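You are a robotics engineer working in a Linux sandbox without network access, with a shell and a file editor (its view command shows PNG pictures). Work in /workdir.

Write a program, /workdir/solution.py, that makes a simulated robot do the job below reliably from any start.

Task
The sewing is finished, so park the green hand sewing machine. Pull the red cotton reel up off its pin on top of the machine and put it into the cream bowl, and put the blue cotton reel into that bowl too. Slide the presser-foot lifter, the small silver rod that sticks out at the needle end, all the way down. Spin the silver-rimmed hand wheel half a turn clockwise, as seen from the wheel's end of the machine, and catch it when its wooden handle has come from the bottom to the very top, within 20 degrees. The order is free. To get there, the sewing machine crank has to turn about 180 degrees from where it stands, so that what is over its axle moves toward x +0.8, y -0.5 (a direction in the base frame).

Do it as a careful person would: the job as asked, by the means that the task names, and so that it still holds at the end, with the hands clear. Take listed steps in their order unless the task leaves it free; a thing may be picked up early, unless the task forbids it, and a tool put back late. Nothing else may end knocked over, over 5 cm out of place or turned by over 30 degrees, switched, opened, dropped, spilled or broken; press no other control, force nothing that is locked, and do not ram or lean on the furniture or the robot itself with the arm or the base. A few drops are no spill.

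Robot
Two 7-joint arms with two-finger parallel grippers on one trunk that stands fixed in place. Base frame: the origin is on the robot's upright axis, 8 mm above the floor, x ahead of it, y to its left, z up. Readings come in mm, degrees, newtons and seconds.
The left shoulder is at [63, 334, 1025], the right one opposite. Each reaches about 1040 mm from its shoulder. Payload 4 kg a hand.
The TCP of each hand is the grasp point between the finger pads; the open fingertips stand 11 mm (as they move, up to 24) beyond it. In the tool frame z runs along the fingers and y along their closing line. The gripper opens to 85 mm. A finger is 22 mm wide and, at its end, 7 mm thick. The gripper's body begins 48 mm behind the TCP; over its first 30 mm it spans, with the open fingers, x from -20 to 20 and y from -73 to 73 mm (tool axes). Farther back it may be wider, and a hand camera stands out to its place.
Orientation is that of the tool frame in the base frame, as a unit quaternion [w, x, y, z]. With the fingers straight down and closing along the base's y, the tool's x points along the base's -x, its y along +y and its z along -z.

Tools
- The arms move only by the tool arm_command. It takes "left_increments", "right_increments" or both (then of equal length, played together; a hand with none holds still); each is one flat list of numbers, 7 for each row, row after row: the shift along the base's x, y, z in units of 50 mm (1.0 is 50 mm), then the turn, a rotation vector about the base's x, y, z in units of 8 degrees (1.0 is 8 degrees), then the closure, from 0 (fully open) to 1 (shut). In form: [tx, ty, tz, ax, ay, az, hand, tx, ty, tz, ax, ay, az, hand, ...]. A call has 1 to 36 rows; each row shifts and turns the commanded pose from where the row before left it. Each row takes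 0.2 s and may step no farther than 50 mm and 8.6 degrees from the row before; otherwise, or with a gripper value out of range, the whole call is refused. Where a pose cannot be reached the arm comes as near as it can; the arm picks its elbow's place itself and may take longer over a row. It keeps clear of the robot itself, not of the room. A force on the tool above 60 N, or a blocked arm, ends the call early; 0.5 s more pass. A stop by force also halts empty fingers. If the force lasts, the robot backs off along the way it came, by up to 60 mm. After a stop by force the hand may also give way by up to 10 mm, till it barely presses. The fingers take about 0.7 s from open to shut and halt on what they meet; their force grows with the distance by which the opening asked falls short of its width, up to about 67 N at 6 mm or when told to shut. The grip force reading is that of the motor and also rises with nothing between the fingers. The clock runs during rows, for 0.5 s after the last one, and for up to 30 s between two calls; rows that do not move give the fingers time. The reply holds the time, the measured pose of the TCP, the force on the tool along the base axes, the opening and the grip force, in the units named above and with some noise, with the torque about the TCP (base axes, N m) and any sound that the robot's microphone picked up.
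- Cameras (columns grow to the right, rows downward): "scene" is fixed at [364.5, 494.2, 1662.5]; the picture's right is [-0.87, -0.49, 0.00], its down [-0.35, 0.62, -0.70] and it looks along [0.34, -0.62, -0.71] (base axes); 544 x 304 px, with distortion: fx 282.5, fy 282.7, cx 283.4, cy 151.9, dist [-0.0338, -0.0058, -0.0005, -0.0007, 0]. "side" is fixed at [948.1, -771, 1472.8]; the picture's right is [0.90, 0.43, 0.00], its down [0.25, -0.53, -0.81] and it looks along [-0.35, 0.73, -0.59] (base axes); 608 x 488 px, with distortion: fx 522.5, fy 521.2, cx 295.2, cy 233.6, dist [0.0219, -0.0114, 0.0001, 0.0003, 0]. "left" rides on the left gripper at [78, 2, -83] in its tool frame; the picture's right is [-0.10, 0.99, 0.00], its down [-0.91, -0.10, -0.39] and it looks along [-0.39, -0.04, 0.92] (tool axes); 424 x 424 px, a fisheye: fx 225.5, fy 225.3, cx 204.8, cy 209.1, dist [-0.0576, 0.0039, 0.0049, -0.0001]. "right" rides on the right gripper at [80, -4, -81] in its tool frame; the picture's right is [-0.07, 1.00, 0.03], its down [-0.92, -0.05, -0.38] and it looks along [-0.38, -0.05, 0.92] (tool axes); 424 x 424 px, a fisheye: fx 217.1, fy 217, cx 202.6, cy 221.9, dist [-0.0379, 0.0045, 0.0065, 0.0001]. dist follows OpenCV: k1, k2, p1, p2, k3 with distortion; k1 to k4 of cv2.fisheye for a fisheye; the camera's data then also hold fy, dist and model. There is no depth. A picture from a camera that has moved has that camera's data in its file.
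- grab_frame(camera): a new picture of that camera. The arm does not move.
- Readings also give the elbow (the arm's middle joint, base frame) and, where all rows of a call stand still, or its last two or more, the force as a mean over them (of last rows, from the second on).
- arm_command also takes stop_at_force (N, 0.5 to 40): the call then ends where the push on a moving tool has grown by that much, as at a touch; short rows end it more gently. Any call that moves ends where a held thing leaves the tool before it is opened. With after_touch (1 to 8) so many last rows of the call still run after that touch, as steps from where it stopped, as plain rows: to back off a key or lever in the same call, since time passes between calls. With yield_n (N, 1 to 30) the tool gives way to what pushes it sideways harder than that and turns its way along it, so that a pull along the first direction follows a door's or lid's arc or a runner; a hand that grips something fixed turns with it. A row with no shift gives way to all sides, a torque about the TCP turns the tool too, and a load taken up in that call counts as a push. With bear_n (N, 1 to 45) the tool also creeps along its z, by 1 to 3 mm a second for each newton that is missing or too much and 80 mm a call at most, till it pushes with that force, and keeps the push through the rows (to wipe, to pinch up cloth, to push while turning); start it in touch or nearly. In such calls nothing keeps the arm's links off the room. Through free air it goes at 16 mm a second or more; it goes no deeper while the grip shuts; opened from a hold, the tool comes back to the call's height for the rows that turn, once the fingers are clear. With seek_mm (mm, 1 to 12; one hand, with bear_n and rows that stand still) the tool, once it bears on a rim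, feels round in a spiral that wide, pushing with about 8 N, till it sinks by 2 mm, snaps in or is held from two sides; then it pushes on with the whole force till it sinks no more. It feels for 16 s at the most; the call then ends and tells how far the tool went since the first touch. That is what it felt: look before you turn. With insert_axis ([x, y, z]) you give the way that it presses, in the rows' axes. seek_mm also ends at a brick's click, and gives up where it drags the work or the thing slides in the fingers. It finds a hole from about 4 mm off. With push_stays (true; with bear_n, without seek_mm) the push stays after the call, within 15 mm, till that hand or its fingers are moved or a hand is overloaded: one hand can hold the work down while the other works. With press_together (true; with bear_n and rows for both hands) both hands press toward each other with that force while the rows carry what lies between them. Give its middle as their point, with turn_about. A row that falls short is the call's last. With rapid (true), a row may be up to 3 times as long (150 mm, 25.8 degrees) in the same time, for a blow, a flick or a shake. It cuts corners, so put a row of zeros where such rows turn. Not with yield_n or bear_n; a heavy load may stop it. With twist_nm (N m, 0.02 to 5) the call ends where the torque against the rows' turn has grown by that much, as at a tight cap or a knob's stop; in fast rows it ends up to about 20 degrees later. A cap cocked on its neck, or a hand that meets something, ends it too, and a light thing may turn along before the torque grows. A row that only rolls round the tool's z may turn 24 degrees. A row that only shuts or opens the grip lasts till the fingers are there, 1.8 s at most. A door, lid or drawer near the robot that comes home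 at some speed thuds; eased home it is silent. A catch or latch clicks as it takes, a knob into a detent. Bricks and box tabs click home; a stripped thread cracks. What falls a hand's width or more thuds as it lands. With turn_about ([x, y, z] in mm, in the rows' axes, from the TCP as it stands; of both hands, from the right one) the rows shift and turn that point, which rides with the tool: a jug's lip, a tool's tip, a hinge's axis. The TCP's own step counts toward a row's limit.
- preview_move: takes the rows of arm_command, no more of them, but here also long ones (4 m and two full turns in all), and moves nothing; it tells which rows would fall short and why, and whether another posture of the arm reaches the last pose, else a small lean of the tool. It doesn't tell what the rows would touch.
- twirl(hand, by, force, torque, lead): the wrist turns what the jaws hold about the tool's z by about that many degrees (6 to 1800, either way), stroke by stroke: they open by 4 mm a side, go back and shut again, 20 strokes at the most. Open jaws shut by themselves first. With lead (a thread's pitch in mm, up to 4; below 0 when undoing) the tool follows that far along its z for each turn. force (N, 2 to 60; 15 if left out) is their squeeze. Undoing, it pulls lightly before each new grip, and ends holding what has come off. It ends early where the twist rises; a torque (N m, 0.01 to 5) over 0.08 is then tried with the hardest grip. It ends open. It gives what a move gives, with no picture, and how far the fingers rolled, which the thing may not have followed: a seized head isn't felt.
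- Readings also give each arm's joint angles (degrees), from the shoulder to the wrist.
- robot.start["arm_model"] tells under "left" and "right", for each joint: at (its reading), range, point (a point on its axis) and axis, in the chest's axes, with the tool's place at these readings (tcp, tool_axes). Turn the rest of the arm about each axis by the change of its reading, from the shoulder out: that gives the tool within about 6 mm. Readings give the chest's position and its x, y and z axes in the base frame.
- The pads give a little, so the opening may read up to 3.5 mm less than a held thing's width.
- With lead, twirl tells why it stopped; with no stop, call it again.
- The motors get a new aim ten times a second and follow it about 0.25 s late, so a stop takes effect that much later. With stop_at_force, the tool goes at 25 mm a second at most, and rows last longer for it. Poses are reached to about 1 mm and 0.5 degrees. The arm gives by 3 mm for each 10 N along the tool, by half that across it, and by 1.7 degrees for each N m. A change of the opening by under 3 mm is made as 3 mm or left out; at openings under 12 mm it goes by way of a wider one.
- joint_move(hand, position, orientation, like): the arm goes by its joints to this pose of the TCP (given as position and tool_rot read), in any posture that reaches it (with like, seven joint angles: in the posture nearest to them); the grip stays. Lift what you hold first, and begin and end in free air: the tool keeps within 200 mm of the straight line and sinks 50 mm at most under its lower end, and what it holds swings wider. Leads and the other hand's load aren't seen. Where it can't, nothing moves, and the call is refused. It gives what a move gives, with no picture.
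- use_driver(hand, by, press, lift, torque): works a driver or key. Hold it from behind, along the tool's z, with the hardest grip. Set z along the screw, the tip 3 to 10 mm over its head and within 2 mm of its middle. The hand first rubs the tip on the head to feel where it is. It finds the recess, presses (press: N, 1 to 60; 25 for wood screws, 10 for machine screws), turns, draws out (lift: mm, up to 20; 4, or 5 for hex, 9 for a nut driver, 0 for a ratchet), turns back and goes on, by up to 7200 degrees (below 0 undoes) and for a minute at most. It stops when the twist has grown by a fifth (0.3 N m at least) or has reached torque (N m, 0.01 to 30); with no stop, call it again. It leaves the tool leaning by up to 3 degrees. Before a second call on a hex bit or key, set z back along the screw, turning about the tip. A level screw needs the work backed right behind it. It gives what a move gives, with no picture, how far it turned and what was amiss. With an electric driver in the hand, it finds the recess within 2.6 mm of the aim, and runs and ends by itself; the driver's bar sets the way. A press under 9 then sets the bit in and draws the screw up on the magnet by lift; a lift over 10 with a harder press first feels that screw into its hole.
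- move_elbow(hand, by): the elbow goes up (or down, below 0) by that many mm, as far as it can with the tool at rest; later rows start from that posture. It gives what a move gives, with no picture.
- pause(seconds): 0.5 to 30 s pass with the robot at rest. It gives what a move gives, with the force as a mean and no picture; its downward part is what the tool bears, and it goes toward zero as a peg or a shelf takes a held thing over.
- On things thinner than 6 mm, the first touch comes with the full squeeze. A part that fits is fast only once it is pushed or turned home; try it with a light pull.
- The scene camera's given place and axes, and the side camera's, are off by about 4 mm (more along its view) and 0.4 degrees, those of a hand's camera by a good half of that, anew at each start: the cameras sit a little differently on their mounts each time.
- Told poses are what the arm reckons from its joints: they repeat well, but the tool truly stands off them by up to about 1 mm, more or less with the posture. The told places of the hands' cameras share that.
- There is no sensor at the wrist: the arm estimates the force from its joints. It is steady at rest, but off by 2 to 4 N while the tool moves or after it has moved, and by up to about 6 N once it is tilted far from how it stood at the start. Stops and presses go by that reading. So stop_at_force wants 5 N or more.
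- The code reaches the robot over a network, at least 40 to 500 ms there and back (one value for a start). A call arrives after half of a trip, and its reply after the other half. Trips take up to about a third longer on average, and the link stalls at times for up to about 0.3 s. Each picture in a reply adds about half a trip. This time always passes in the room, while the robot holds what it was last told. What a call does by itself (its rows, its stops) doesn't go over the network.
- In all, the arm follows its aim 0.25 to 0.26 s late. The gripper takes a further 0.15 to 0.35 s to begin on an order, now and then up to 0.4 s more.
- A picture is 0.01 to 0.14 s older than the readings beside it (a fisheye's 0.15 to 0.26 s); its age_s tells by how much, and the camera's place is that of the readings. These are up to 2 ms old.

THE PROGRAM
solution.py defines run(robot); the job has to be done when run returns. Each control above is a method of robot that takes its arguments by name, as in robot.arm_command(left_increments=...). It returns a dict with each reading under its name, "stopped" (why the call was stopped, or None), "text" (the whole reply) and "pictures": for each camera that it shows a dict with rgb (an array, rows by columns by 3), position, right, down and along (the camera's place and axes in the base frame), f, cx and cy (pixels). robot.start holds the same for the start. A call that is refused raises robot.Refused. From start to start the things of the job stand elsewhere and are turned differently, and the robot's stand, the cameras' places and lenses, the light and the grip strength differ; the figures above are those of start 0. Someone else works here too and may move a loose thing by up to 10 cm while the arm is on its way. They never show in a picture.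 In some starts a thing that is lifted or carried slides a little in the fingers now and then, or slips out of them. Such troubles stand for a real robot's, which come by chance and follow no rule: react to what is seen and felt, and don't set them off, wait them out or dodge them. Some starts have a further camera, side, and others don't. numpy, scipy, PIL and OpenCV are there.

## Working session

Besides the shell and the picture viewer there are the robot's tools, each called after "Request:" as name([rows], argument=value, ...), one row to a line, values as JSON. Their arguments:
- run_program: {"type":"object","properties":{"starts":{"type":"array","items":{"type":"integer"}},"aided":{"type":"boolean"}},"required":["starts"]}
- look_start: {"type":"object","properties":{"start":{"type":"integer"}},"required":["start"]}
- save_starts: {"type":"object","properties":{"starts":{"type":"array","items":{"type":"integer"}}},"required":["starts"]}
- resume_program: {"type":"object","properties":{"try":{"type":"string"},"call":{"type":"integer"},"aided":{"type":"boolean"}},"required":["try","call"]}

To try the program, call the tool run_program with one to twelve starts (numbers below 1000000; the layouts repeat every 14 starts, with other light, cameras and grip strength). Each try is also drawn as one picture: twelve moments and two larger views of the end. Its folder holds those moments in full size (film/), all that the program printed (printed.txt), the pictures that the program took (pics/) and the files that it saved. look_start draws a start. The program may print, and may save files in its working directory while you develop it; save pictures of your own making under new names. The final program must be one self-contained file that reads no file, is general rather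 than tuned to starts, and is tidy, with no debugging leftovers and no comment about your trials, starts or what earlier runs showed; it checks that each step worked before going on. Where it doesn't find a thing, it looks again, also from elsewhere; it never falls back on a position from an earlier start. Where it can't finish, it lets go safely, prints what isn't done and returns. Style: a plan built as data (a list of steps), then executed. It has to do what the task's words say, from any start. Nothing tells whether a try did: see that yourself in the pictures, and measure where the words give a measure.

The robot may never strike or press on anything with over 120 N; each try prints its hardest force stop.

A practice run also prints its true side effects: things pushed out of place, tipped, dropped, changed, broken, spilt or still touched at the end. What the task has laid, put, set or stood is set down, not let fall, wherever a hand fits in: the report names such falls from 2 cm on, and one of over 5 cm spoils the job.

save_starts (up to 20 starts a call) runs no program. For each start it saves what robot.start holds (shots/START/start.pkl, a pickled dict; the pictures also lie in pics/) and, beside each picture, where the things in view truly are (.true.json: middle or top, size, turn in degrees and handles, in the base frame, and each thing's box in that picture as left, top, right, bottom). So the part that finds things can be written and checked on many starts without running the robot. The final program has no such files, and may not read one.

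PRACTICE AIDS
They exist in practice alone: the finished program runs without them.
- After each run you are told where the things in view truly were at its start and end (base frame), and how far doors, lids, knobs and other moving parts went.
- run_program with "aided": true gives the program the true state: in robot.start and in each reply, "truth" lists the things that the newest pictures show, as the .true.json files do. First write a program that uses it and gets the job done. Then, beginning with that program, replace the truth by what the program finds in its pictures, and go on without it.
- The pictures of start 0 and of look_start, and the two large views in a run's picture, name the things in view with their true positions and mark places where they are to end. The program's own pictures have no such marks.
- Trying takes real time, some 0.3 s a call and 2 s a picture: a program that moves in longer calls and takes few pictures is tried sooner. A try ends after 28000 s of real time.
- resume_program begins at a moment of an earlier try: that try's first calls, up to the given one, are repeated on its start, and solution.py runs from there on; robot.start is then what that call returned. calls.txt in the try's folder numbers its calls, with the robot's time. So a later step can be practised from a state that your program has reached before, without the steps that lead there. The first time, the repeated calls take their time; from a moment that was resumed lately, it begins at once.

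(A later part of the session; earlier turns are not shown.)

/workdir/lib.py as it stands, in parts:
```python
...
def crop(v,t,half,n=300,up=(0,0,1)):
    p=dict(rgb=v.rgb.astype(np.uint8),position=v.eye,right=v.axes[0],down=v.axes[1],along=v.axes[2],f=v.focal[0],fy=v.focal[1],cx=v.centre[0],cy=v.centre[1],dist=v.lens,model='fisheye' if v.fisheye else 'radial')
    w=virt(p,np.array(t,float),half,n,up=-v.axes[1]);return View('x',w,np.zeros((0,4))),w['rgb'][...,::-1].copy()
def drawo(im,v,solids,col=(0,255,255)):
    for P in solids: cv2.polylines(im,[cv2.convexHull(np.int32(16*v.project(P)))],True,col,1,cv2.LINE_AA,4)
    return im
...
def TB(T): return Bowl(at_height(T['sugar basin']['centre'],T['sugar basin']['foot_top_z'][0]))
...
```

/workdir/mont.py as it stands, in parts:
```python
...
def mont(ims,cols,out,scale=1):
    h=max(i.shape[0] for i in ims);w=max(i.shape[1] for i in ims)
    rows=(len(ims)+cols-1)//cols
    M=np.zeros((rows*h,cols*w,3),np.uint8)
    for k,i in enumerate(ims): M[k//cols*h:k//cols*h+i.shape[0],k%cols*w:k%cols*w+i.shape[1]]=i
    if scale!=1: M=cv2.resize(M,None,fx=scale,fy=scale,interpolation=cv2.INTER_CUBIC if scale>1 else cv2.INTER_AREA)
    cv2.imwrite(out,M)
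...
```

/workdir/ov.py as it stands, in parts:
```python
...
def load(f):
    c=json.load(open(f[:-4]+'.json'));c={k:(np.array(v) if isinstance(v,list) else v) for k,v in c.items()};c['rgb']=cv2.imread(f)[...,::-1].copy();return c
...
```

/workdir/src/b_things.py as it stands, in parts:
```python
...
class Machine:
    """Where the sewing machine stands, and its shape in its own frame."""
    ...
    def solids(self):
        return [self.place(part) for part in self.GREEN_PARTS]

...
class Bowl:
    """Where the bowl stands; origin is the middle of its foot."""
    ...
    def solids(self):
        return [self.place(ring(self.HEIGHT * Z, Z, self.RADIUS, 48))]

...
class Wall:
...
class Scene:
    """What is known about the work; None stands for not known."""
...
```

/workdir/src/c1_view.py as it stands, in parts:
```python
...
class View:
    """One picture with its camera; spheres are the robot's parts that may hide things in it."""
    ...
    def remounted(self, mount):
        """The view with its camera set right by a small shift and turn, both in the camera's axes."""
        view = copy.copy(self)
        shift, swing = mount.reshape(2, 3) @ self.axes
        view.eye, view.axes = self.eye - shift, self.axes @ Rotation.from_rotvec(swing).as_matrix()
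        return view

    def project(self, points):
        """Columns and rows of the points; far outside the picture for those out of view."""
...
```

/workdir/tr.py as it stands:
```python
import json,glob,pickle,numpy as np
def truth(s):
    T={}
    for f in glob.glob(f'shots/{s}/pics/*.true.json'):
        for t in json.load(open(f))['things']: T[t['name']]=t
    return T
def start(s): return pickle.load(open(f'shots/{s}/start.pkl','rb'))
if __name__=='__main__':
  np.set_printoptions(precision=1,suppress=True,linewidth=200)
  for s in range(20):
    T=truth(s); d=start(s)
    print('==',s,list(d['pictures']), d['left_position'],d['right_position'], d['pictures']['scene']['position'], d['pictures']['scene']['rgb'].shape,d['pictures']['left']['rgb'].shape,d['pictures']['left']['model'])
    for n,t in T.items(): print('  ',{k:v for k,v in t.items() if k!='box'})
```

```bash
cd /workdir && head -50 runs/008_start4/log.txt | cut -c1-200; echo; echo ---- 13; head -75 runs/008_start13/log.txt | cut -c1-200
```

```text
        fit_machine   (Machine(origin=([857.3, 247.5, 758.4]), yaw=(108.86136363137085), size=(0.9976840317062566)), ([93, 78, 79, 96], dtype=int32)) score 0 cpu 0.1
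        find_wall   Wall(point=([1052.1,  542. ,  758.4]), normal=([-0.7, -0.7,  0. ])) score 0.6 cpu 0.3
    2.5 arm l [223.4 379.7 411. ] F [-2.1  0.5 -1.1] w 85.2 q [  58   17   84   78  -17  100 -158]
    4.4 arm r [-72.3 534.  410.5] F [ 0.1 -0.  -0.6] w 85.2 q [ 46  21  -1  58   0 101 133]
   12.1 joi r [-391.7  656.3  431.5] F [1.6 0.9 0.9] w 85.2 q [ 11  -1  12  82   0 100   1]
   23.2 joi l [235.4 294.9 407.7] F [-0.7  1.2 -3.7] w 85.2 q [-16  -4   4 100 -24  56  44]
       pic 1 left ['attempt', 'survey', 'look_at']
   27.9 joi l [240.4 439.7 430.8] F [-1.2 -0.  -1.7] w 85.2 q [ -8   0  -7  81   0 100   1]
   30.9 joi r [-135.4  278.4  408.1] F [ 0.2 -0.6  1.8] w 85.2 q [ 22  30  -2  56 -22  65  40]
       pic 2 right ['attempt', 'survey', 'look_at']
        fit_machine   (Machine(origin=([859.4, 247. , 759.7]), yaw=(108.99936536796353), size=(0.9932317472683165)), ([ 93, 100,  94,  82,  80,  95], dtype=int32)) score 0.6 cpu 0.2
       pic 3 scene ['attempt', 'survey', 'fixed_views']
       pic 4 side ['attempt', 'survey', 'fixed_views']
        find_wall   Wall(point=([1054.1,  541.2,  759.7]), normal=([-0.7, -0.7,  0. ])) score 0.81 cpu 0.4
        find_crank_angle  60 None score 0.3 cpu 0.0
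        find_bowl  620.0 Bowl(origin=([547. , 372.1, 759.4]), yaw=(-2.025686078988931e-06), size=(1.0132410529673388)) score [1.0, 1.0] cpu 0.5
        find_reel red 10 Reel(colour='red', centre=([ 860.7,  245.9, 1012. ]), axis=([0., 0., 1.])) score 0.82 cpu 0.2
        find_reel blue 42.0 None score 0.33 cpu 0.3
        find_reel blue 620.0 Reel(colour='blue', centre=([620.1, 274.7, 780.7]), axis=([0., 0., 1.])) score 0.99 cpu 0.6
   41.9 joi r [-390.7  662.9  432.8] F [ 1.   0.2 -0.3] w 85.2 q [  3  -1   4  81   0 100   1]
   45.0 joi l [ 66.9 157.9 412.1] F [-0.6  0.5 -3.2] w 85.2 q [  9  20   0  71   6  55 -11]
   47.5 arm l [ 19.   58.5 347.9] F [-1.3  2.1 -2.9] w 85.2 q [  9  36   0  55   6  54 -10]
       pic 5 left ['stow_reel', 'pick_up', 'reach_for']
        find_reel red 140.0 Reel(colour='red', centre=([ 858.2,  244.8, 1012. ]), axis=([0., 0., 1.])) score 1.0 cpu 0.1
   50.5 arm l [ 10.2  36.3 311.9] F [-1.6  2.4 -2.7] w 85.2 q [  8  41   1  54   6  50 -11]
       pic 6 left ['stow_reel', 'pick_up', 'reach_for']
        find_reel red 140.0 Reel(colour='red', centre=([ 857.6,  244.6, 1012. ]), axis=([0., 0., 1.])) score 1.0 cpu 0.1
   53.6 arm l [ 10.3  36.5 311.9] F [-2.2  1.8 -2.5] w 62.4 q [  8  40   0  54   6  49 -11]
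   56.5 arm l [  0.6   8.7 271.9] F [-1.4  0.5 -2.5] w 62.4 q [  8  46   1  51   6  47 -10]
   58.7 arm l [  0.4   8.9 271.6] F [-2.2  1.2 -2.7] w 31.2 q [  8  46   1  51   6  48 -10]
   62.4 arm l [  0.6   8.7 340.6] F [-2.8  0.  -4.8] w 31.2 q [ 8 46  0 38  5 60 -9]
   68.3 arm l [207.6 268.6 144.9] F [-2.1  1.3 -2.1] w 29.5 q [ 48  36  42 108  20  38 -93]
       pic 7 left ['put_in_bowl', 'lower_into_bowl', 'track_bowl']
        find_bowl  140.0 Bowl(origin=([545.1, 372.9, 759.6]), yaw=(2.7114063581745464e-05), size=(0.9942378799945963)) score [0.71, 1.0] cpu 0.0
   71.7 arm l [232.3 248.1  99.9] F [-2.6  0.7 -1.2] w 29.5 q [ 42  41  41 109  19  29 -93]
       pic 8 left ['put_in_bowl', 'lower_into_bowl', 'track_bowl']
        find_bowl  140.0 None score [] cpu 0.0
   76.7 arm l [231.3 247.6 414.6] F [-1.2  0.2 -2.5] w 29.5 q [ 45  18  44  76  21  77 -72]
       pic 9 left ['put_in_bowl', 'lower_into_bowl', 'track_bowl']
       pic 10 scene ['lower_into_bowl', 'track_bowl', 'fixed_views']
       pic 11 side ['lower_into_bowl', 'track_bowl', 'fixed_views']
        find_bowl  280.0 Bowl(origin=([547.6, 373.2, 759.5]), yaw=(-1.748152492773928e-05), size=(1.010929787683951)) score [0.92, 0.95] cpu 0.2
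   85.9 arm l [207.7 268.  144.9] F [-1.9  0.9 -0.7] w 29.5 q [ 47  36  41 108  21  38 -95]
       pic 12 left ['put_in_bowl', 'lower_into_bowl', 'track_bowl']
        find_bowl  140.0 Bowl(origin=([545.2, 372.8, 759.6]), yaw=(-9.030087950732936e-05), size=(0.9955683519571225)) score [0.71, 1.0] cpu 0.0
   89.3 arm l [232.6 247.2 100.2] F [-1.   2.  -0.8] w 29.5 q [ 41  41  40 109  20  30 -94]
       pic 13 left ['put_in_bowl', 'lower_into_bowl', 'track_bowl']
        find_bowl  140.0 None score [] cpu 0.0
   94.3 arm l [231.9 246.4 414.1] F [-1.1  1.  -2. ] w 29.5 q [ 43  18  42  76  22  78 -72]
       pic 14 left ['put_in_bowl', 'lower_into_bowl', 'track_bowl']

---- 13
        fit_machine   (Machine(origin=([517.4, 705. , 765.6]), yaw=(144.3560253949016), size=(0.9945988317521443)), ([ 98, 100,  96,  96], dtype=int32)) score 0 cpu 0.1
        find_wall   Wall(point=([ 498.2, 1018.2,  765.6]), normal=([-0.1, -1. ,  0. ])) score 0.51 cpu 0.3
    8.8 joi r [-482.8  938.   432.4] F [ 0.7 -0.8 -1.9] w 85.0 q [  6  -1   7  80   0 101   1]
   18.1 joi l [235.4 295.4 409.4] F [-3.1 -1.  -0.5] w 85.0 q [-105  -12    4  105  -36   87   91]
       pic 1 left ['attempt', 'survey', 'look_at']
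   31.0 joi l [-136.5  279.   409. ] F [-3.3 -4.  -0.1] w 85.0 q [  15   17    1   74   34  100 -106]
       pic 2 left ['attempt', 'survey', 'look_at']
        fit_machine   (Machine(origin=([521.1, 708.3, 763.1]), yaw=(144.29185226660405), size=(0.995351312454579)), ([ 95,  98,  97, 100,  96,  95], dtype=int32)) score 0.51 cpu 0.2
       pic 3 scene ['attempt', 'survey', 'fixed_views']
       pic 4 side ['attempt', 'survey', 'fixed_views']
        find_wall   Wall(point=([ 501.9, 1021.6,  763.1]), normal=([-0.1, -1. ,  0. ])) score 0.63 cpu 0.4
        find_crank_angle  60 0.0 score 0.51 cpu 0.0
        find_bowl  620.0 Bowl(origin=([103.7, 594. , 762.5]), yaw=(5.037702995865052e-05), size=(1.0206237062728354)) score [1.0, 1.0] cpu 0.6
        find_reel red 10 Reel(colour='red', centre=([ 519.7,  704.3, 1015.9]), axis=([0., 0., 1.])) score 0.66 cpu 0.2
        find_reel blue 42.0 None score 0.3 cpu 0.3
        find_reel blue 620.0 Reel(colour='blue', centre=([328.1, 609.2, 784.1]), axis=([0., 0., 1.])) score 0.94 cpu 0.7
   47.5 joi l [-94.3 399.7 432.2] F [-1.5 -4.  -0.2] w 85.0 q [ -3   0  -3  80   0 100   1]
put the red reel into the bowl: no clear way to reach the red reel
       pic 5 scene ['survey', 'search_machine', 'fixed_views']
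       pic 6 side ['survey', 'search_machine', 'fixed_views']
       pic 7 left ['attempt', 'survey', 'search_machine']
       pic 8 right ['attempt', 'survey', 'search_machine']
        fit_machine   (Machine(origin=([521.3, 705.1, 765.4]), yaw=(144.46425129942213), size=(0.9936707113744199)), ([98, 96, 94,  0], dtype=int32)) score 0.94 cpu 0.1
        find_wall   Wall(point=([ 502.1, 1018.3,  765.4]), normal=([-0.1, -1. ,  0. ])) score 0.59 cpu 0.3
   65.9 joi l [235.7 296.2 410. ] F [-1.7 -2.1 -2.2] w 85.0 q [-104  -13    4  105  -36   87   90]
       pic 9 left ['attempt', 'survey', 'look_at']
   78.7 joi l [-136.9  279.4  409.5] F [-3.2 -4.6  1.3] w 85.0 q [  14   17   -1   74   35  101 -107]
       pic 10 left ['attempt', 'survey', 'look_at']
        fit_machine   (Machine(origin=([521.9, 708.5, 762.7]), yaw=(144.3860326544359), size=(0.997530224221128)), ([ 98, 100,  98,  95,  96,   0], dtype=int32)) score 0.59 cpu 0.2
       pic 11 scene ['attempt', 'survey', 'fixed_views']
       pic 12 side ['attempt', 'survey', 'fixed_views']
        find_wall   Wall(point=([ 502.6, 1021.8,  762.7]), normal=([-0.1, -1. ,  0. ])) score 0.62 cpu 0.4
        find_crank_angle  60 0.0 score 0.53 cpu 0.0
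        find_bowl  620.0 Bowl(origin=([102.9, 593.2, 762.3]), yaw=(4.501088051083581e-06), size=(1.0238683155720614)) score [0.99, 0.98] cpu 0.4
        find_reel red 10 Reel(colour='red', centre=([ 520.6,  705.7, 1016.1]), axis=([0., 0., 1.])) score 0.68 cpu 0.2
        find_reel blue 42.0 None score 0.3 cpu 0.3
        find_reel blue 620.0 Reel(colour='blue', centre=([327. , 606.6, 783.7]), axis=([0., 0., 1.])) score 0.95 cpu 0.6
   94.5 joi l [-93.  399.7 431.3] F [-0.7 -2.3 -0.4] w 85.0 q [ -4   0  -3  80   0 100   0]
put the red reel into the bowl: no clear way to reach the red reel
       pic 13 scene ['survey', 'search_machine', 'fixed_views']
       pic 14 side ['survey', 'search_machine', 'fixed_views']
       pic 15 left ['attempt', 'survey', 'search_machine']
       pic 16 right ['attempt', 'survey', 'search_machine']
        fit_machine   (Machine(origin=([521.3, 705. , 765.2]), yaw=(144.4061045770089), size=(0.9936398740170146)), ([98, 95, 94,  0], dtype=int32)) score 0.95 cpu 0.1
        find_wall   Wall(point=([ 502.1, 1018.2,  765.2]), normal=([-0.1, -1. ,  0. ])) score 0.62 cpu 0.3
  112.7 joi l [236.  295.8 409.1] F [-1.1 -1.6 -1.9] w 85.0 q [-104  -12    4  105  -36   87   90]
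       pic 17 left ['attempt', 'survey', 'look_at']
  125.5 joi l [-136.9  279.8  409.9] F [-2.6 -4.7  0.9] w 85.0 q [  15   17    1   74   35  101 -106]
       pic 18 left ['attempt', 'survey', 'look_at']
        fit_machine   (Machine(origin=([521.9, 708.1, 762.9]), yaw=(144.38386762365823), size=(0.9967514341770519)), ([96, 99, 98, 95, 95,  0], dtype=int32)) score 0.62 cpu 0.2
       pic 19 scene ['attempt', 'survey', 'fixed_views']
       pic 20 side ['attempt', 'survey', 'fixed_views']
        find_wall   Wall(point=([ 502.5, 1021.4,  762.9]), normal=([-0.1, -1. ,  0. ])) score 0.63 cpu 0.4
        find_crank_angle  60 -2.0 score 0.56 cpu 0.0
        find_bowl  620.0 Bowl(origin=([103.4, 593.2, 762.5]), yaw=(5.4896297443146676e-05), size=(1.0235920273980077)) score [0.99, 0.97] cpu 0.5
        find_reel red 10 Reel(colour='red', centre=([ 520.5,  705.9, 1016.1]), axis=([0., 0., 1.])) score 0.69 cpu 0.2
        find_reel blue 42.0 None score 0.3 cpu 0.3
        find_reel blue 620.0 Reel(colour='blue', centre=([326.8, 606.6, 783.9]), axis=([0., 0., 1.])) score 0.94 cpu 0.6
  141.4 joi l [-92.3 399.9 431.5] F [ 0.5 -3.2  0.9] w 85.0 q [  0  -1   0  80   0 100   0]
put the red reel into the bowl: no clear way to reach the red reel
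       pic 21 scene ['survey', 'search_machine', 'fixed_views']
       pic 22 side ['survey', 'search_machine', 'fixed_views']
       pic 23 left ['attempt', 'survey', 'search_machine']
       pic 24 right ['attempt', 'survey', 'search_machine']
        fit_machine   (Machine(origin=([521.6, 705. , 765.1]), yaw=(144.3870580229711), size=(0.9933766950858545)), ([98, 95, 95,  0], dtype=int32)) score 0.94 cpu 0.1
        find_wall   Wall(point=([ 502.4, 1018.2,  765.1]), normal=([-0.1, -1. ,  0. ])) score 0.58 cpu 0.3
  159.2 joi l [236.  296.3 409.6] F [-1.5 -2.   1.4] w 85.0 q [-104  -13    4  105  -36   87   91]
       pic 25 left ['attempt', 'survey', 'look_at']
  172.2 joi l [-136.9  280.   409.2] F [-3.3 -4.1 -0.1] w 85.0 q [  15   17    1   74   35  100 -106]
       pic 26 left ['attempt', 'survey', 'look_at']
        fit_machine   (Machine(origin=([521.6, 708.2, 762.5]), yaw=(144.3845572616621), size=(0.9968184184921177)), ([97, 98, 98, 95, 94,  0], dtype=int32)) score 0.58 cpu 0.2
       pic 27 scene ['attempt', 'survey', 'fixed_views']
       pic 28 side ['attempt', 'survey', 'fixed_views']
        find_wall   Wall(point=([ 502.2, 1021.5,  762.5]), normal=([-0.1, -1. ,  0. ])) score 0.62 cpu 0.4
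        find_crank_angle  60 -2.0 score 0.54 cpu 0.0
```

```bash
cd /workdir && cat mont.py; cat >> lib.py <<'EOF'
def dv(run,k):
    d=pickle.load(open(f'runs/{run}/view{k:03d}.pkl','rb'))
    v=View(d['name'],d['picture'],d['spheres']).remounted(d['mount']);v.d=d;v.T=d['truth']
    S=d['scene'];v.sc=Scene(S['machine'] and Machine(**S['machine']),S['wall'] and Wall(**S['wall']),S['bowl'] and Bowl(**S['bowl']));return v
def pics(run,pat,cam=None):
    return [int(l.split()[1]) for l in open(f'runs/{run}/log.txt') if l.startswith('       pic') and pat in l and (cam is None or l.split()[2] in cam)]
def shown(v,mask=True):
    im=v.rgb.astype(np.uint8)[...,::-1].copy()
    if mask: cv2.drawContours(im,cv2.findContours(np.uint8(v.hidden),cv2.RETR_LIST,cv2.CHAIN_APPROX_NONE)[0],-1,(255,0,255),1)
    return im
EOF
for s in 4 6 7 8 11 13; do echo "== $s"; grep -A1 "track_bowl'\]" runs/008_start$s/log.txt | grep -v '^--' | awk '/pic/{p=$2; next} {n=index($0,"score"); printf "%s:%s%s ", p, ($3=="None"?"N":""), substr($0,n+6,index($0,"cpu")-n-7)}' | cut -c1-900; echo; done
```

```text
import cv2,numpy as np,sys
def mont(ims,cols,out,scale=1):
    h=max(i.shape[0] for i in ims);w=max(i.shape[1] for i in ims)
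    rows=(len(ims)+cols-1)//cols
    M=np.zeros((rows*h,cols*w,3),np.uint8)
    for k,i in enumerate(ims): M[k//cols*h:k//cols*h+i.shape[0],k%cols*w:k%cols*w+i.shape[1]]=i
    if scale!=1: M=cv2.resize(M,None,fx=scale,fy=scale,interpolation=cv2.INTER_CUBIC if scale>1 else cv2.INTER_AREA)
    cv2.imwrite(out,M)
if __name__=='__main__':
    out=sys.argv[1];cols=int(sys.argv[2]);sc=float(sys.argv[3])
    mont([cv2.imread(f) for f in sys.argv[4:]],cols,out,sc)
== 4
7:[0.71, 1.0] 8:N[] 12:[0.71, 1.0] 13:N[] 17:[0.71, 0.99] 18:N[] 22:[0.71, 1.0] 23:N[] 27:[0.71, 1.0] 28:N[] 32:[0.71, 1.0] 33:N[] 37:[0.71, 0.99] 38:N[] 42:[0.71, 1.0] 43:N[] 47:[0.71, 1.0] 48:N[] 52:[0.71, 0.99] 53:N[] 57:[0.71, 1.0] 58:N[] 62:[0.71, 1.0] 63:N[] 67:[0.71, 1.0] 68:N[] 72:[0.71, 0.99] 73:N[] 77:[0.71, 1.0] 78:N[] 82:[0.71, 1.0] 83:N[] 87:[0.71, 1.0] 88:N[] 92:[0.71, 1.0] 93:N[] 97:[0.71, 1.0] 98:N[] 102:[0.71, 1.0] 103:N[] 107:[0.86, 1.0] 108:N[] 112:[0.71, 1.0] 113:N[] 117:[0.71, 1.0] 118:N[] 122:[0.71, 1.0] 123:N[] 127:[0.71, 1.0] 128:N[] 132:[0.71, 1.0] 133:N[] 137:[0.71, 1.0] 138:N[] 142:[0.71, 1.0] 143:N[] 147:[0.86, 1.0] 148:N[] 152:[0.71, 0.99] 153:N[] 167:[1.0, 1.0] 168:[1.0, 0.96] 169:[0.84, 0.83] 

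== 6
7:[1.0, 0.99] 8:[0.71, 0.99] 9:[0.79, 0.87] 14:[1.0, 1.0] 15:[1.0, 1.0] 16:[0.86, 0.89] 

== 7
7:N[] 11:N[] 15:N[] 19:N[] 23:N[] 27:N[] 31:N[] 35:N[] 39:N[] 43:N[] 47:N[] 51:N[] 55:N[] 59:N[] 63:N[] 67:N[] 71:N[] 75:N[] 79:N[] 83:N[] 87:N[] 91:N[] 95:N[] 99:N[] 103:N[] 107:N[] 111:N[] 115:N[] 119:N[] 123:N[] 137:[1.0, 0.98] 138:[0.62, 0.99] 139:[0.86, 0.86] 

== 8
7:[1.0, 0.99] 8:N[] 12:[1.0, 0.99] 13:N[] 17:[1.0, 0.98] 18:N[] 22:[1.0, 0.99] 23:N[] 27:[1.0, 1.0] 28:N[] 32:[1.0, 1.0] 33:N[] 37:[1.0, 0.98] 38:N[] 42:[1.0, 0.99] 43:N[] 47:[1.0, 0.99] 48:N[] 52:[1.0, 0.98] 53:N[] 57:[1.0, 0.99] 58:N[] 62:[1.0, 0.98] 63:N[] 67:[1.0, 0.99] 68:N[] 72:[1.0, 1.0] 73:N[] 77:[1.0, 1.0] 78:N[] 82:[1.0, 0.99] 83:N[] 87:[1.0, 0.99] 88:N[] 92:[1.0, 0.99] 93:N[] 97:[1.0, 0.98] 98:N[] 102:[1.0, 1.0] 103:N[] 107:[1.0, 0.98] 108:N[] 112:[1.0, 1.0] 113:N[] 117:[1.0, 1.0] 118:N[] 122:[1.0, 0.98] 123:N[] 127:[1.0, 0.99] 128:N[] 132:[1.0, 1.0] 133:N[] 137:[1.0, 0.99] 138:N[] 142:[1.0, 1.0] 143:N[] 147:[1.0, 0.99] 148:N[] 152:[1.0, 1.0] 153:N[] 167:[1.0, 1.0] 168:N[] 172:[1.0, 1.0] 173:N[0.55, 1.0] 177:[1.0, 1.0] 178:N[] 182:[1.0, 1.0] 183:N[] 187:[1.0, 1.0] 188:[0.86, 0.99] 189:[0.81, 0.98] 

== 11
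7:[0.86, 0.98] 8:N[] 12:[0.86, 0.99] 13:N[] 17:[0.86, 0.98] 18:N[] 22:[0.95, 0.99] 23:N[] 27:[0.86, 0.98] 28:N[] 32:[0.71, 0.98] 33:N[] 37:[0.86, 0.99] 38:N[] 42:[0.94, 0.98] 43:N[] 47:[0.71, 0.98] 48:N[] 52:[0.71, 0.99] 53:N[] 57:[0.71, 0.99] 58:N[] 62:[0.71, 0.98] 63:N[] 67:[0.71, 0.99] 68:N[] 72:[0.71, 0.98] 73:N[] 77:[0.71, 0.98] 78:N[] 82:[0.86, 0.99] 83:N[] 87:[0.71, 1.0] 88:N[] 92:[0.86, 0.99] 93:N[] 97:[0.86, 0.99] 98:N[] 102:[0.76, 0.99] 103:N[] 107:[0.85, 0.99] 108:N[] 112:[0.86, 0.98] 113:N[] 117:[0.86, 0.99] 118:N[] 122:[0.71, 0.99] 123:N[] 127:[0.84, 0.99] 128:N[] 132:[0.86, 0.98] 133:N[] 137:[0.86, 0.98] 138:N[] 142:[0.86, 0.98] 143:N[] 147:[0.71, 0.99] 148:N[] 152:[0.71, 1.0] 153:N[] 167:[1.0, 0.99] 168:[0.78, 1.0] 169:[0.86, 0.84] 

== 13
55:[0.69, 1.0] 56:[0.62, 1.0] 57:N[] 61:[0.85, 1.0] 62:N[0.58, 1.0] 66:[0.84, 1.0] 67:[0.63, 1.0] 68:N[0.59, 0.61, 0.57, 0.97] 72:[0.84, 1.0] 73:[0.67, 0.97] 74:N[0.66, 0.79, 0.58, 0.65] 78:[0.89, 0.99] 79:N[0.6, 0.99] 83:[0.85, 1.0] 84:[0.72, 1.0] 85:[0.69, 0.97] 
```

```bash
cd /workdir && cat > t4.py <<'EOF'
from lib import *
ims=[]
for s,k in [(4,7),(4,8),(7,7),(8,7),(8,8),(11,8),(6,8),(6,9),(13,55),(13,56),(13,57),(13,68)]:
    v=dv(f'008_start{s}',k);im=shown(v);B=TB(v.T)
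    for p in v.project(B.solids()[0]): cv2.circle(im,tuple(np.int32(p)),1,(0,255,0),-1)
    cv2.putText(im,f'{s}/{k}',(5,20),0,.6,(0,255,255),2);ims.append(im)
mont(ims,4,'v/a.png')
EOF
python t4.py; sed -n '/pic 53/,/pic 88/p' runs/008_start13/log.txt | cut -c1-170 | grep -v "fixed_views" | head -60
```

```text
       pic 53 left ['stow_reel', 'pick_up', 'reach_for']
        find_reel blue 140.0 Reel(colour='blue', centre=([329.3, 607.9, 783.5]), axis=([0., 0., 1.])) score 0.96 cpu 0.1
  338.8 arm l [ 98.1 194.2  87.5] F [-1.3 -2.4  0.3] w 85.0 q [-46  26   0 114   0  40   1]
       pic 54 left ['stow_reel', 'pick_up', 'reach_for']
        find_reel blue 140.0 Reel(colour='blue', centre=([327.8, 607.6, 783.5]), axis=([0., 0., 1.])) score 0.96 cpu 0.1
  342.2 arm l [ 98.1 194.2  87.8] F [-1.3 -2.5  0.3] w 62.4 q [-46  26   0 114   0  40   1]
  345.5 arm l [ 99.  194.6  38.5] F [-0.2 -1.5  0. ] w 62.4 q [-46  32   0 117   0  31   2]
  347.1 arm l [ 99.  194.5  38.9] F [-0.1 -1.3  0.1] w 31.2 q [-46  32   0 117   0  31   2]
  351.0 arm l [ 98.  193.9 106.9] F [-0.7 -1.6 -1.3] w 31.2 q [-45  24   1 113   0  43   1]
  355.5 arm l [281.9 318.9 154.1] F [-0.5 -2.3 -0.4] w 30.4 q [-65   8  18 126  -3  47   3]
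       pic 55 left ['put_in_bowl', 'lower_into_bowl', 'track_bowl']
        find_bowl  140.0 Bowl(origin=([103.5, 595.4, 762.6]), yaw=(-4.236367031391035e-05), size=(1.0041625512167554)) score [0.69, 1.0] cpu 0.1
  359.4 arm l [283.  317.4  98.6] F [ 0.4 -2.6  0.1] w 30.4 q [-69  16  14 131  -6  34   6]
       pic 56 left ['put_in_bowl', 'lower_into_bowl', 'track_bowl']
        find_bowl  140.0 Bowl(origin=([103.7, 595.7, 762.6]), yaw=(-5.108090236947227e-05), size=(1.001850572362945)) score [0.62, 1.0] cpu 0.1
  367.1 arm l [280.5 325.4  46.1] F [-0.1 -1.6 -0.8] w 30.4 q [-73  23  10 136 -11  22  11]
STOP 367 stopped in row 24 (left hand): the force on the tool changed by as much as was asked; the commanded pose now lies on the row's line, as far along as the tool got
       pic 57 left ['put_in_bowl', 'lower_into_bowl', 'track_bowl']
        find_bowl  140.0 None score [] cpu 0.0
  373.1 arm l [280.2 324.9 411.7] F [ 1.  -2.9 -0.8] w 30.4 q [-62  -5  17  88   2  97  -3]
       pic 58 left ['put_in_bowl', 'lower_into_bowl', 'track_bowl']
        find_bowl  280.0 Bowl(origin=([103.4, 595.3, 762.3]), yaw=(2.560141215432491e-06), size=(1.0207122493898384)) score [0.94, 0.95] cpu 0.3
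  383.9 arm l [283.5 317.4 154.2] F [-1.  -2.2 -2. ] w 30.4 q [-63   8  20 126  -4  47   4]
       pic 61 left ['put_in_bowl', 'lower_into_bowl', 'track_bowl']
        find_bowl  140.0 Bowl(origin=([103.8, 596.2, 762.6]), yaw=(-1.4231689870374368e-05), size=(1.0046867728149176)) score [0.85, 1.0] cpu 0.0
  387.9 arm l [283.9 316.4  99.5] F [-0.4 -1.9 -1. ] w 30.4 q [-68  16  15 130  -7  35   7]
       pic 62 left ['put_in_bowl', 'lower_into_bowl', 'track_bowl']
        find_bowl  140.0 None score [0.58, 1.0] cpu 0.1
  393.4 arm l [283.4 316.5 412. ] F [ 0.8 -1.6  0.2] w 30.4 q [-62  -4  17  86   1  97  -2]
       pic 63 left ['put_in_bowl', 'lower_into_bowl', 'track_bowl']
        find_bowl  280.0 Bowl(origin=([103.4, 595.2, 762.3]), yaw=(7.222999006471378e-05), size=(1.0214366913770863)) score [0.95, 0.95] cpu 0.2
  404.0 arm l [283.3 316.7 155.1] F [-1.4 -3.2 -1.9] w 30.4 q [-63   8  20 125  -4  47   4]
       pic 66 left ['put_in_bowl', 'lower_into_bowl', 'track_bowl']
        find_bowl  140.0 Bowl(origin=([103.8, 596.5, 762.6]), yaw=(-6.712922981899035e-05), size=(1.004089426365487)) score [0.84, 1.0] cpu 0.1
  408.1 arm l [283.8 315.7 100.5] F [ 0.2 -2.3 -0.7] w 30.4 q [-68  15  15 130  -7  35   7]
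       pic 67 left ['put_in_bowl', 'lower_into_bowl', 'track_bowl']
        find_bowl  140.0 Bowl(origin=([103.5, 596.9, 762.6]), yaw=(3.819919587965527e-05), size=(1.0010521830672068)) score [0.63, 1.0] cpu 0.1
  414.6 arm l [281.8 320.9  61.4] F [-1.6 -0.4  1.9] w 30.4 q [-71  21  13 134 -10  26  10]
STOP 415 stopped in row 19 (left hand): the force on the tool changed by as much as was asked; the commanded pose now lies on the row's line, as far along as the tool got
       pic 68 left ['put_in_bowl', 'lower_into_bowl', 'track_bowl']
        find_bowl  140.0 None score [0.59, 0.61, 0.57, 0.97] cpu 0.1
  420.5 arm l [282.4 319.9 410.4] F [-0.6 -0.4 -1.1] w 30.4 q [-61  -4  18  87   1  97  -2]
       pic 69 left ['put_in_bowl', 'lower_into_bowl', 'track_bowl']
        find_bowl  280.0 Bowl(origin=([103.6, 597.7, 762.2]), yaw=(-9.44849801814867e-05), size=(1.0189070644761098)) score [0.96, 0.96] cpu 0.2
  431.0 arm l [286.2 314.7 153.5] F [-1.5 -2.3  0.5] w 30.4 q [-66   8  17 125  -4  46   4]
       pic 72 left ['put_in_bowl', 'lower_into_bowl', 'track_bowl']
        find_bowl  140.0 Bowl(origin=([104.3, 598.4, 762.7]), yaw=(-1.0204090019254682e-05), size=(1.006378914291822)) score [0.84, 1.0] cpu 0.0
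  434.9 arm l [286.6 313.7  98.6] F [-1.1 -2.9 -0.6] w 30.4 q [-68  16  16 130  -8  35   9]
       pic 73 left ['put_in_bowl', 'lower_into_bowl', 'track_bowl']
        find_bowl  140.0 Bowl(origin=([104.2, 598.6, 762.6]), yaw=(-0.0001041701138301717), size=(1.0016558089919332)) score [0.67, 0.97] cpu 0.0
  440.7 arm l [285.5 317.8  68. ] F [-0.9 -0.   0.5] w 30.4 q [-70  20  14 133 -12  28  12]
STOP 441 stopped in row 15 (left hand): the force on the tool changed by as much as was asked; the commanded pose now lies on the row's line, as far along as the tool got
       pic 74 left ['put_in_bowl', 'lower_into_bowl', 'track_bowl']
        find_bowl  140.0 None score [0.66, 0.79, 0.58, 0.65] cpu 0.1
  446.7 arm l [285.3 317.1 410.8] F [-0.3 -2.1  0.1] w 30.4 q [-61  -4  19  87   1  96  -2]
       pic 75 left ['put_in_bowl', 'lower_into_bowl', 'track_bowl']
        find_bowl  280.0 Bowl(origin=([103.9, 599.6, 762.3]), yaw=(-2.911509054750915e-05), size=(1.0204039976042891)) score [0.97, 0.99] cpu 0.3
  457.5 arm l [285.4 313.3 153.6] F [-0.1 -3.1 -1.3] w 30.4 q [-62   8  21 125  -4  46   4]
       pic 78 left ['put_in_bowl', 'lower_into_bowl', 'track_bowl']
        find_bowl  140.0 Bowl(origin=([103.9, 600.2, 762.7]), yaw=(-8.558236651112503e-05), size=(1.0055392675227643)) score [0.89, 0.99] cpu 0.0
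```

View /workdir/v/a.png

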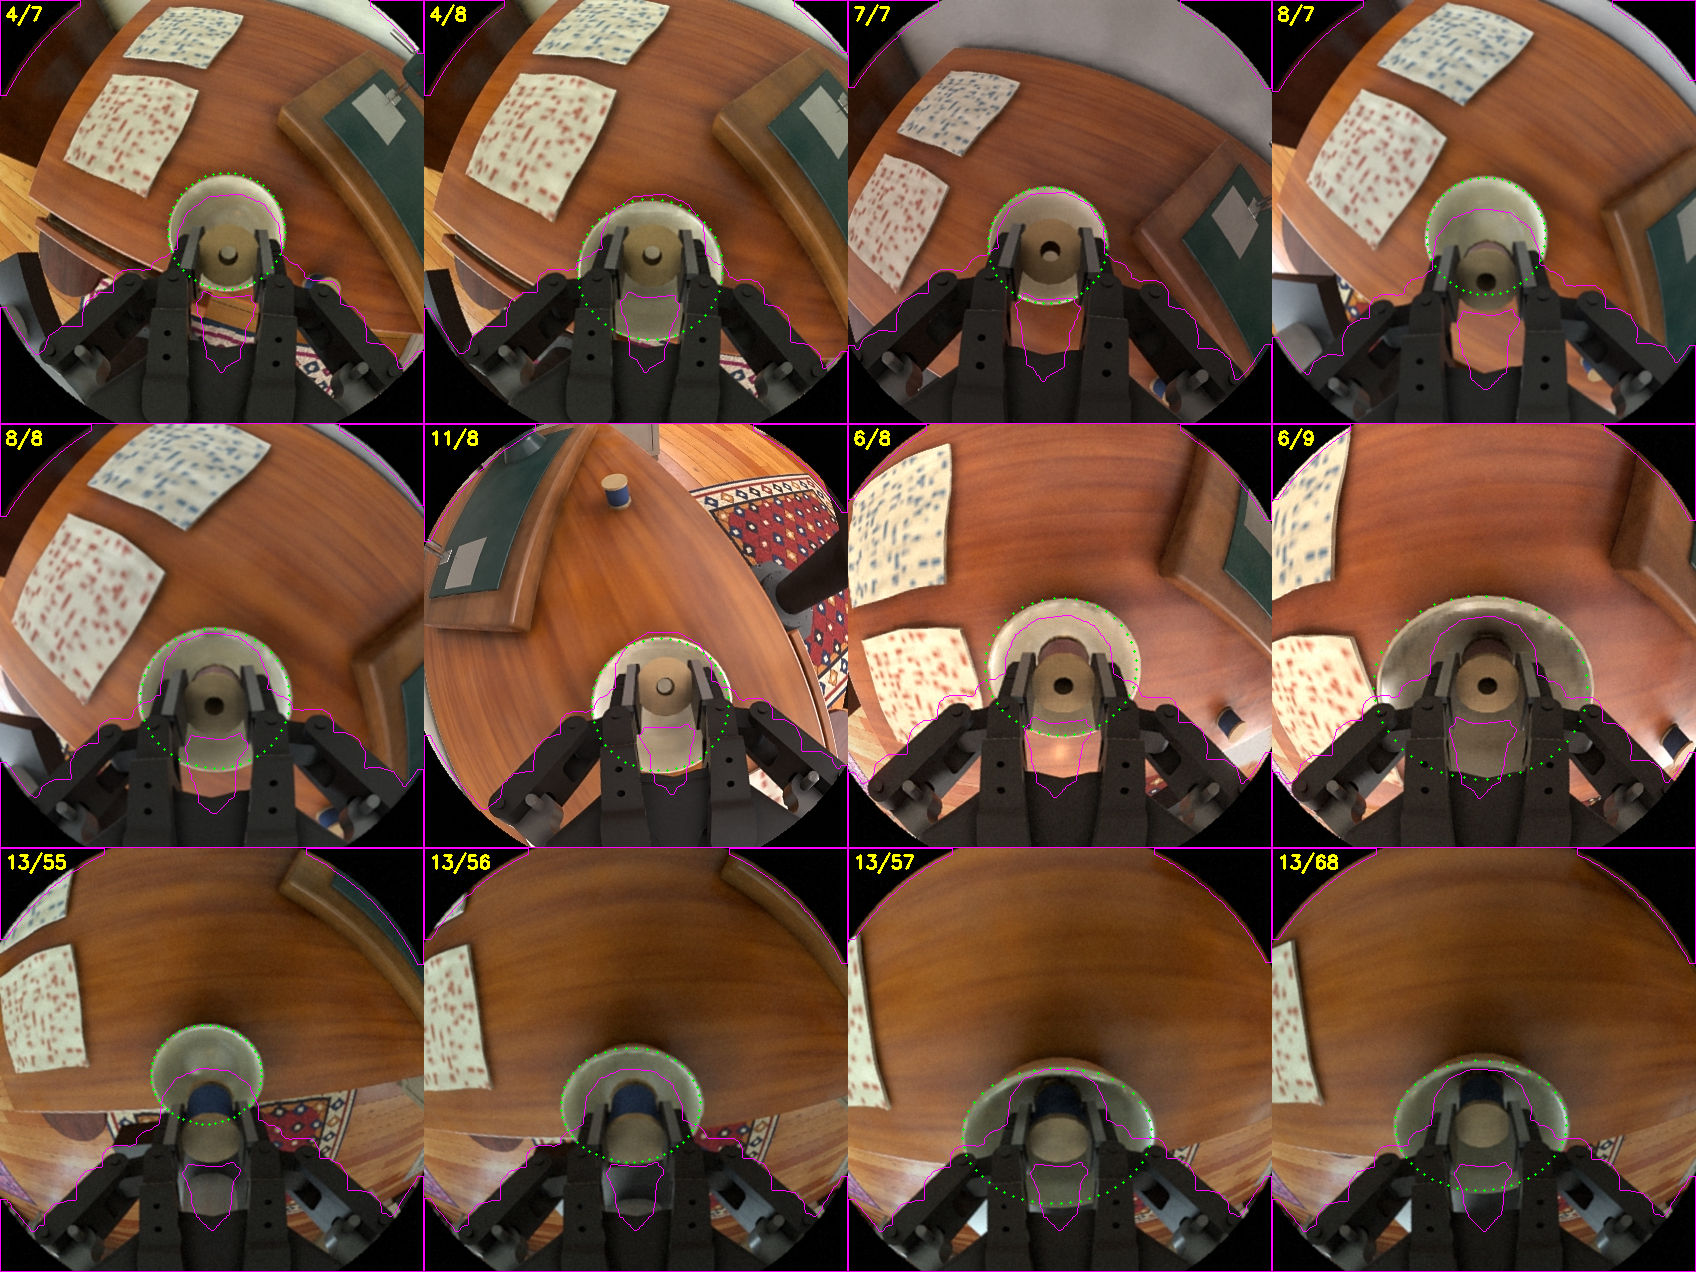

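```bash
cd /workdir && cat > t4.py <<'EOF'
from lib import *
r='008_start13'
ims=[]
for k in [54,55,56,57,58,62,67,68,69,73,74,75,79,84,85,86,87]:
    v=dv(r,k);B=v.T['sugar basin'];R=v.T['cotton reel'];rd=v.d['readings']
    print(k,rd['left_position'],rd['left_force'],rd['left_torque'],'bowl',B['centre'],B['foot_top_z'],{k:x for k,x in B.items() if k in('tilt','turn','size','lean')},'reel',R['centre'],R['foot_top_z'])
    if k in(56,57,68,74,85,87): w,im=crop(v,B['centre'],75,420);ims.append(drawo(im,w,TB(v.T).solids()))
print(B)
mont(ims,3,'v/a.png')
EOF
python t4.py; sed -n '/pic 84/,/pic 95/p' runs/008_start13/log.txt | cut -c1-170 | head -24; grep -n "stopped" runs/008_start13/calls.txt | head -3 | cut -c1-600
```

```text
54 [329.3, 607.8, 850.1] [2.5, 1.2, 0.2] [-0.02, 0.42, 0.01] bowl [103.0, 594.0, 785.0] [760.0, 811.0] {'size': [110.0, 105.0, 51.0], 'tilt': 0} reel [328.0, 609.0, 781.0] [760.0, 802.0]
55 [107.8, 613.5, 916.3] [1.5, 1.7, -0.7] [-0.07, 0.34, -0.11] bowl [103.0, 594.0, 785.0] [760.0, 811.0] {'size': [110.0, 105.0, 51.0], 'tilt': 0} reel [107.0, 613.0, 896.0] [875.0, 917.0]
56 [108.0, 615.4, 861.2] [1.2, 2.3, 0.2] [-0.11, 0.34, 0.11] bowl [103.0, 594.0, 785.0] [760.0, 811.0] {'size': [110.0, 105.0, 51.0], 'tilt': 0} reel [107.0, 616.0, 841.0] [820.0, 862.0]
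57 [105.2, 607.3, 808.5] [1.0, 1.3, -0.9] [-0.14, 0.03, 0.15] bowl [103.0, 595.0, 785.0] [760.0, 811.0] {'size': [110.0, 105.0, 51.0], 'tilt': 0} reel [105.0, 608.0, 788.0] [767.0, 809.0]
58 [105.7, 607.7, 1173.0] [0.9, 2.9, -0.8] [-0.45, 0.22, 0.02] bowl [103.0, 595.0, 785.0] [760.0, 811.0] {'size': [110.0, 105.0, 51.0], 'tilt': 0} reel [105.0, 608.0, 1148.0] [1127.0, 1169.0]
62 [107.6, 616.7, 862.0] [1.5, 1.3, -1.0] [-0.14, 0.24, 0.14] bowl [103.0, 595.0, 785.0] [760.0, 811.0] {'size': [110.0, 105.0, 51.0], 'tilt': 0} reel [107.0, 617.0, 835.0] [814.0, 856.0]
67 [108.1, 617.3, 862.9] [1.1, 2.0, -0.7] [-0.15, 0.17, 0.1] bowl [103.0, 595.0, 785.0] [760.0, 811.0] {'size': [110.0, 105.0, 51.0], 'tilt': 0} reel [108.0, 617.0, 830.0] [809.0, 851.0]
68 [106.8, 612.1, 823.8] [1.8, -0.2, 1.0] [-0.01, 0.24, 0.19] bowl [104.0, 597.0, 785.0] [760.0, 811.0] {'size': [110.0, 105.0, 51.0], 'tilt': 0} reel [106.0, 612.0, 791.0] [770.0, 812.0]
69 [106.9, 612.9, 1172.2] [0.8, -0.3, -0.8] [0.15, 0.21, 0.04] bowl [104.0, 597.0, 785.0] [760.0, 811.0] {'size': [110.0, 105.0, 51.0], 'tilt': 0} reel [106.0, 613.0, 1139.0] [1118.0, 1161.0]
73 [107.1, 620.5, 861.1] [2.6, 1.7, -0.6] [-0.18, 0.47, 0.16] bowl [104.0, 597.0, 785.0] [760.0, 811.0] {'size': [110.0, 105.0, 51.0], 'tilt': 0} reel [107.0, 621.0, 823.0] [802.0, 844.0]
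74 [105.6, 616.6, 830.7] [0.6, -0.7, 0.9] [0.1, 0.13, -0.01] bowl [104.0, 601.0, 787.0] [757.0, 818.0] {'size': [110.0, 105.0, 51.0], 'tilt': 4} reel [106.0, 617.0, 792.0] [771.0, 813.0]
75 [106.1, 616.7, 1172.3] [1.4, 1.4, 0.2] [-0.13, 0.35, 0.25] bowl [104.0, 599.0, 785.0] [760.0, 811.0] {'size': [110.0, 105.0, 51.0], 'tilt': 0} reel [106.0, 617.0, 1134.0] [1113.0, 1155.0]
79 [108.5, 621.0, 861.1] [2.3, 1.8, -1.5] [-0.13, 0.33, 0.04] bowl [104.0, 599.0, 785.0] [760.0, 811.0] {'size': [110.0, 105.0, 51.0], 'tilt': 0} reel [108.0, 621.0, 823.0] [802.0, 844.0]
84 [108.8, 621.0, 861.2] [0.8, -0.1, -1.4] [0.04, 0.14, 0.11] bowl [104.0, 599.0, 785.0] [760.0, 811.0] {'size': [110.0, 105.0, 51.0], 'tilt': 0} reel [108.0, 622.0, 823.0] [801.0, 844.0]
85 [108.0, 617.2, 829.4] [0.8, 0.9, 0.5] [-0.2, 0.25, 0.22] bowl [104.0, 602.0, 785.0] [760.0, 811.0] {'size': [110.0, 105.0, 51.0], 'tilt': 0} reel [107.0, 618.0, 791.0] [770.0, 813.0]
86 [107.3, 621.1, 861.1] [0.8, 0.4, -1.1] [-0.13, 0.16, -0.1] bowl [104.0, 602.0, 785.0] [760.0, 811.0] {'size': [110.0, 105.0, 51.0], 'tilt': 0} reel [106.0, 613.0, 785.0] [764.0, 806.0]
87 [107.0, 621.3, 916.3] [1.6, 0.2, -1.0] [0.05, 0.28, -0.05] bowl [104.0, 602.0, 785.0] [760.0, 811.0] {'size': [110.0, 105.0, 51.0], 'tilt': 0} reel [106.0, 613.0, 785.0] [764.0, 806.0]
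{'name': 'sugar basin', 'centre': [104.0, 602.0, 785.0], 'size': [110.0, 105.0, 51.0], 'yaw': -87.0, 'tilt': 0, 'foot_top_z': [760.0, 811.0]}
       pic 84 left ['put_in_bowl', 'lower_into_bowl', 'track_bowl']
        find_bowl  140.0 Bowl(origin=([104.1, 601. , 762.6]), yaw=(9.231204853915721e-05), size=(1.0018491642374239)) score [0.72, 1.0] cpu 0.1
  489.2 arm l [283.9 315.9  67. ] F [-0.8  0.1  2.5] w 30.4 q [-68  20  16 133 -11  27  11]
STOP 489 stopped in row 15 (left hand): the force on the tool changed by as much as was asked; the commanded pose now lies on the row's line, as far along as the tool got
       pic 85 left ['put_in_bowl', 'lower_into_bowl', 'track_bowl']
        find_bowl  140.0 Bowl(origin=([105. , 603.5, 762.7]), yaw=(5.4885649287291264e-05), size=(1.0034348859745392)) score [0.69, 0.97] cpu 0.1
  492.6 arm l [284.  315.7  67.1] F [-0.2 -2.  -0.6] w 41.3 q [-69  20  15 133 -12  27  12]
  494.6 arm l [286.9 312.8  99. ] F [-0.4 -0.8 -1.1] w 41.3 q [-67  16  18 130  -9  35   9]
  496.5 arm l [286.9 312.9  98.8] F [-0.3 -0.7 -1.2] w 85.0 q [-67  16  18 130  -9  35   9]
       pic 86 left ['attempt', 'stow_reel', 'put_in_bowl']
  499.9 arm l [287.2 312.7 154.3] F [-1.2 -1.1 -1.2] w 85.0 q [-64   9  19 125  -4  47   4]
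       pic 87 left ['attempt', 'stow_reel', 'put_in_bowl']
        find_bowl  140.0 Bowl(origin=([104.5, 603.2, 762.7]), yaw=(-0.00011962270494974088), size=(1.0070569191920093)) score [0.92, 0.98] cpu 0.1
        find_reel blue 42.0 Reel(colour='blue', centre=([105.6, 609.5, 783.3]), axis=([0. , 0.1, 1. ])) score 0.96 cpu 0.2
       pic 88 scene ['survey', 'search_machine', 'fixed_views']
       pic 89 side ['survey', 'search_machine', 'fixed_views']
       pic 90 left ['attempt', 'survey', 'search_machine']
       pic 91 right ['attempt', 'survey', 'search_machine']
        fit_machine   (Machine(origin=([516.1, 704.5, 766.7]), yaw=(144.5584098392064), size=(0.9975013811857201)), ([ 97,  95, 100,   0], dtype=int32)) score 0.96 cpu 0.
        find_wall   Wall(point=([ 496.6, 1017.7,  766.7]), normal=([-0.1, -1. ,  0. ])) score 0.63 cpu 0.3
  513.9 arm l [286.4 306.  411.7] F [-1.1 -1.8 -1.5] w 85.0 q [-60  -3  20  85   0  98  -2]
  519.9 joi l [234.2 295.2 408.3] F [-3.3 -2.5 -3.3] w 85.0 q [-105  -13    4  105  -36   88   91]
       pic 92 left ['attempt', 'survey', 'look_at']
  533.2 joi l [-136.2  278.7  408.4] F [-2.9 -4.5  1.7] w 85.0 q [  15   17    0   74   35  101 -106]
```

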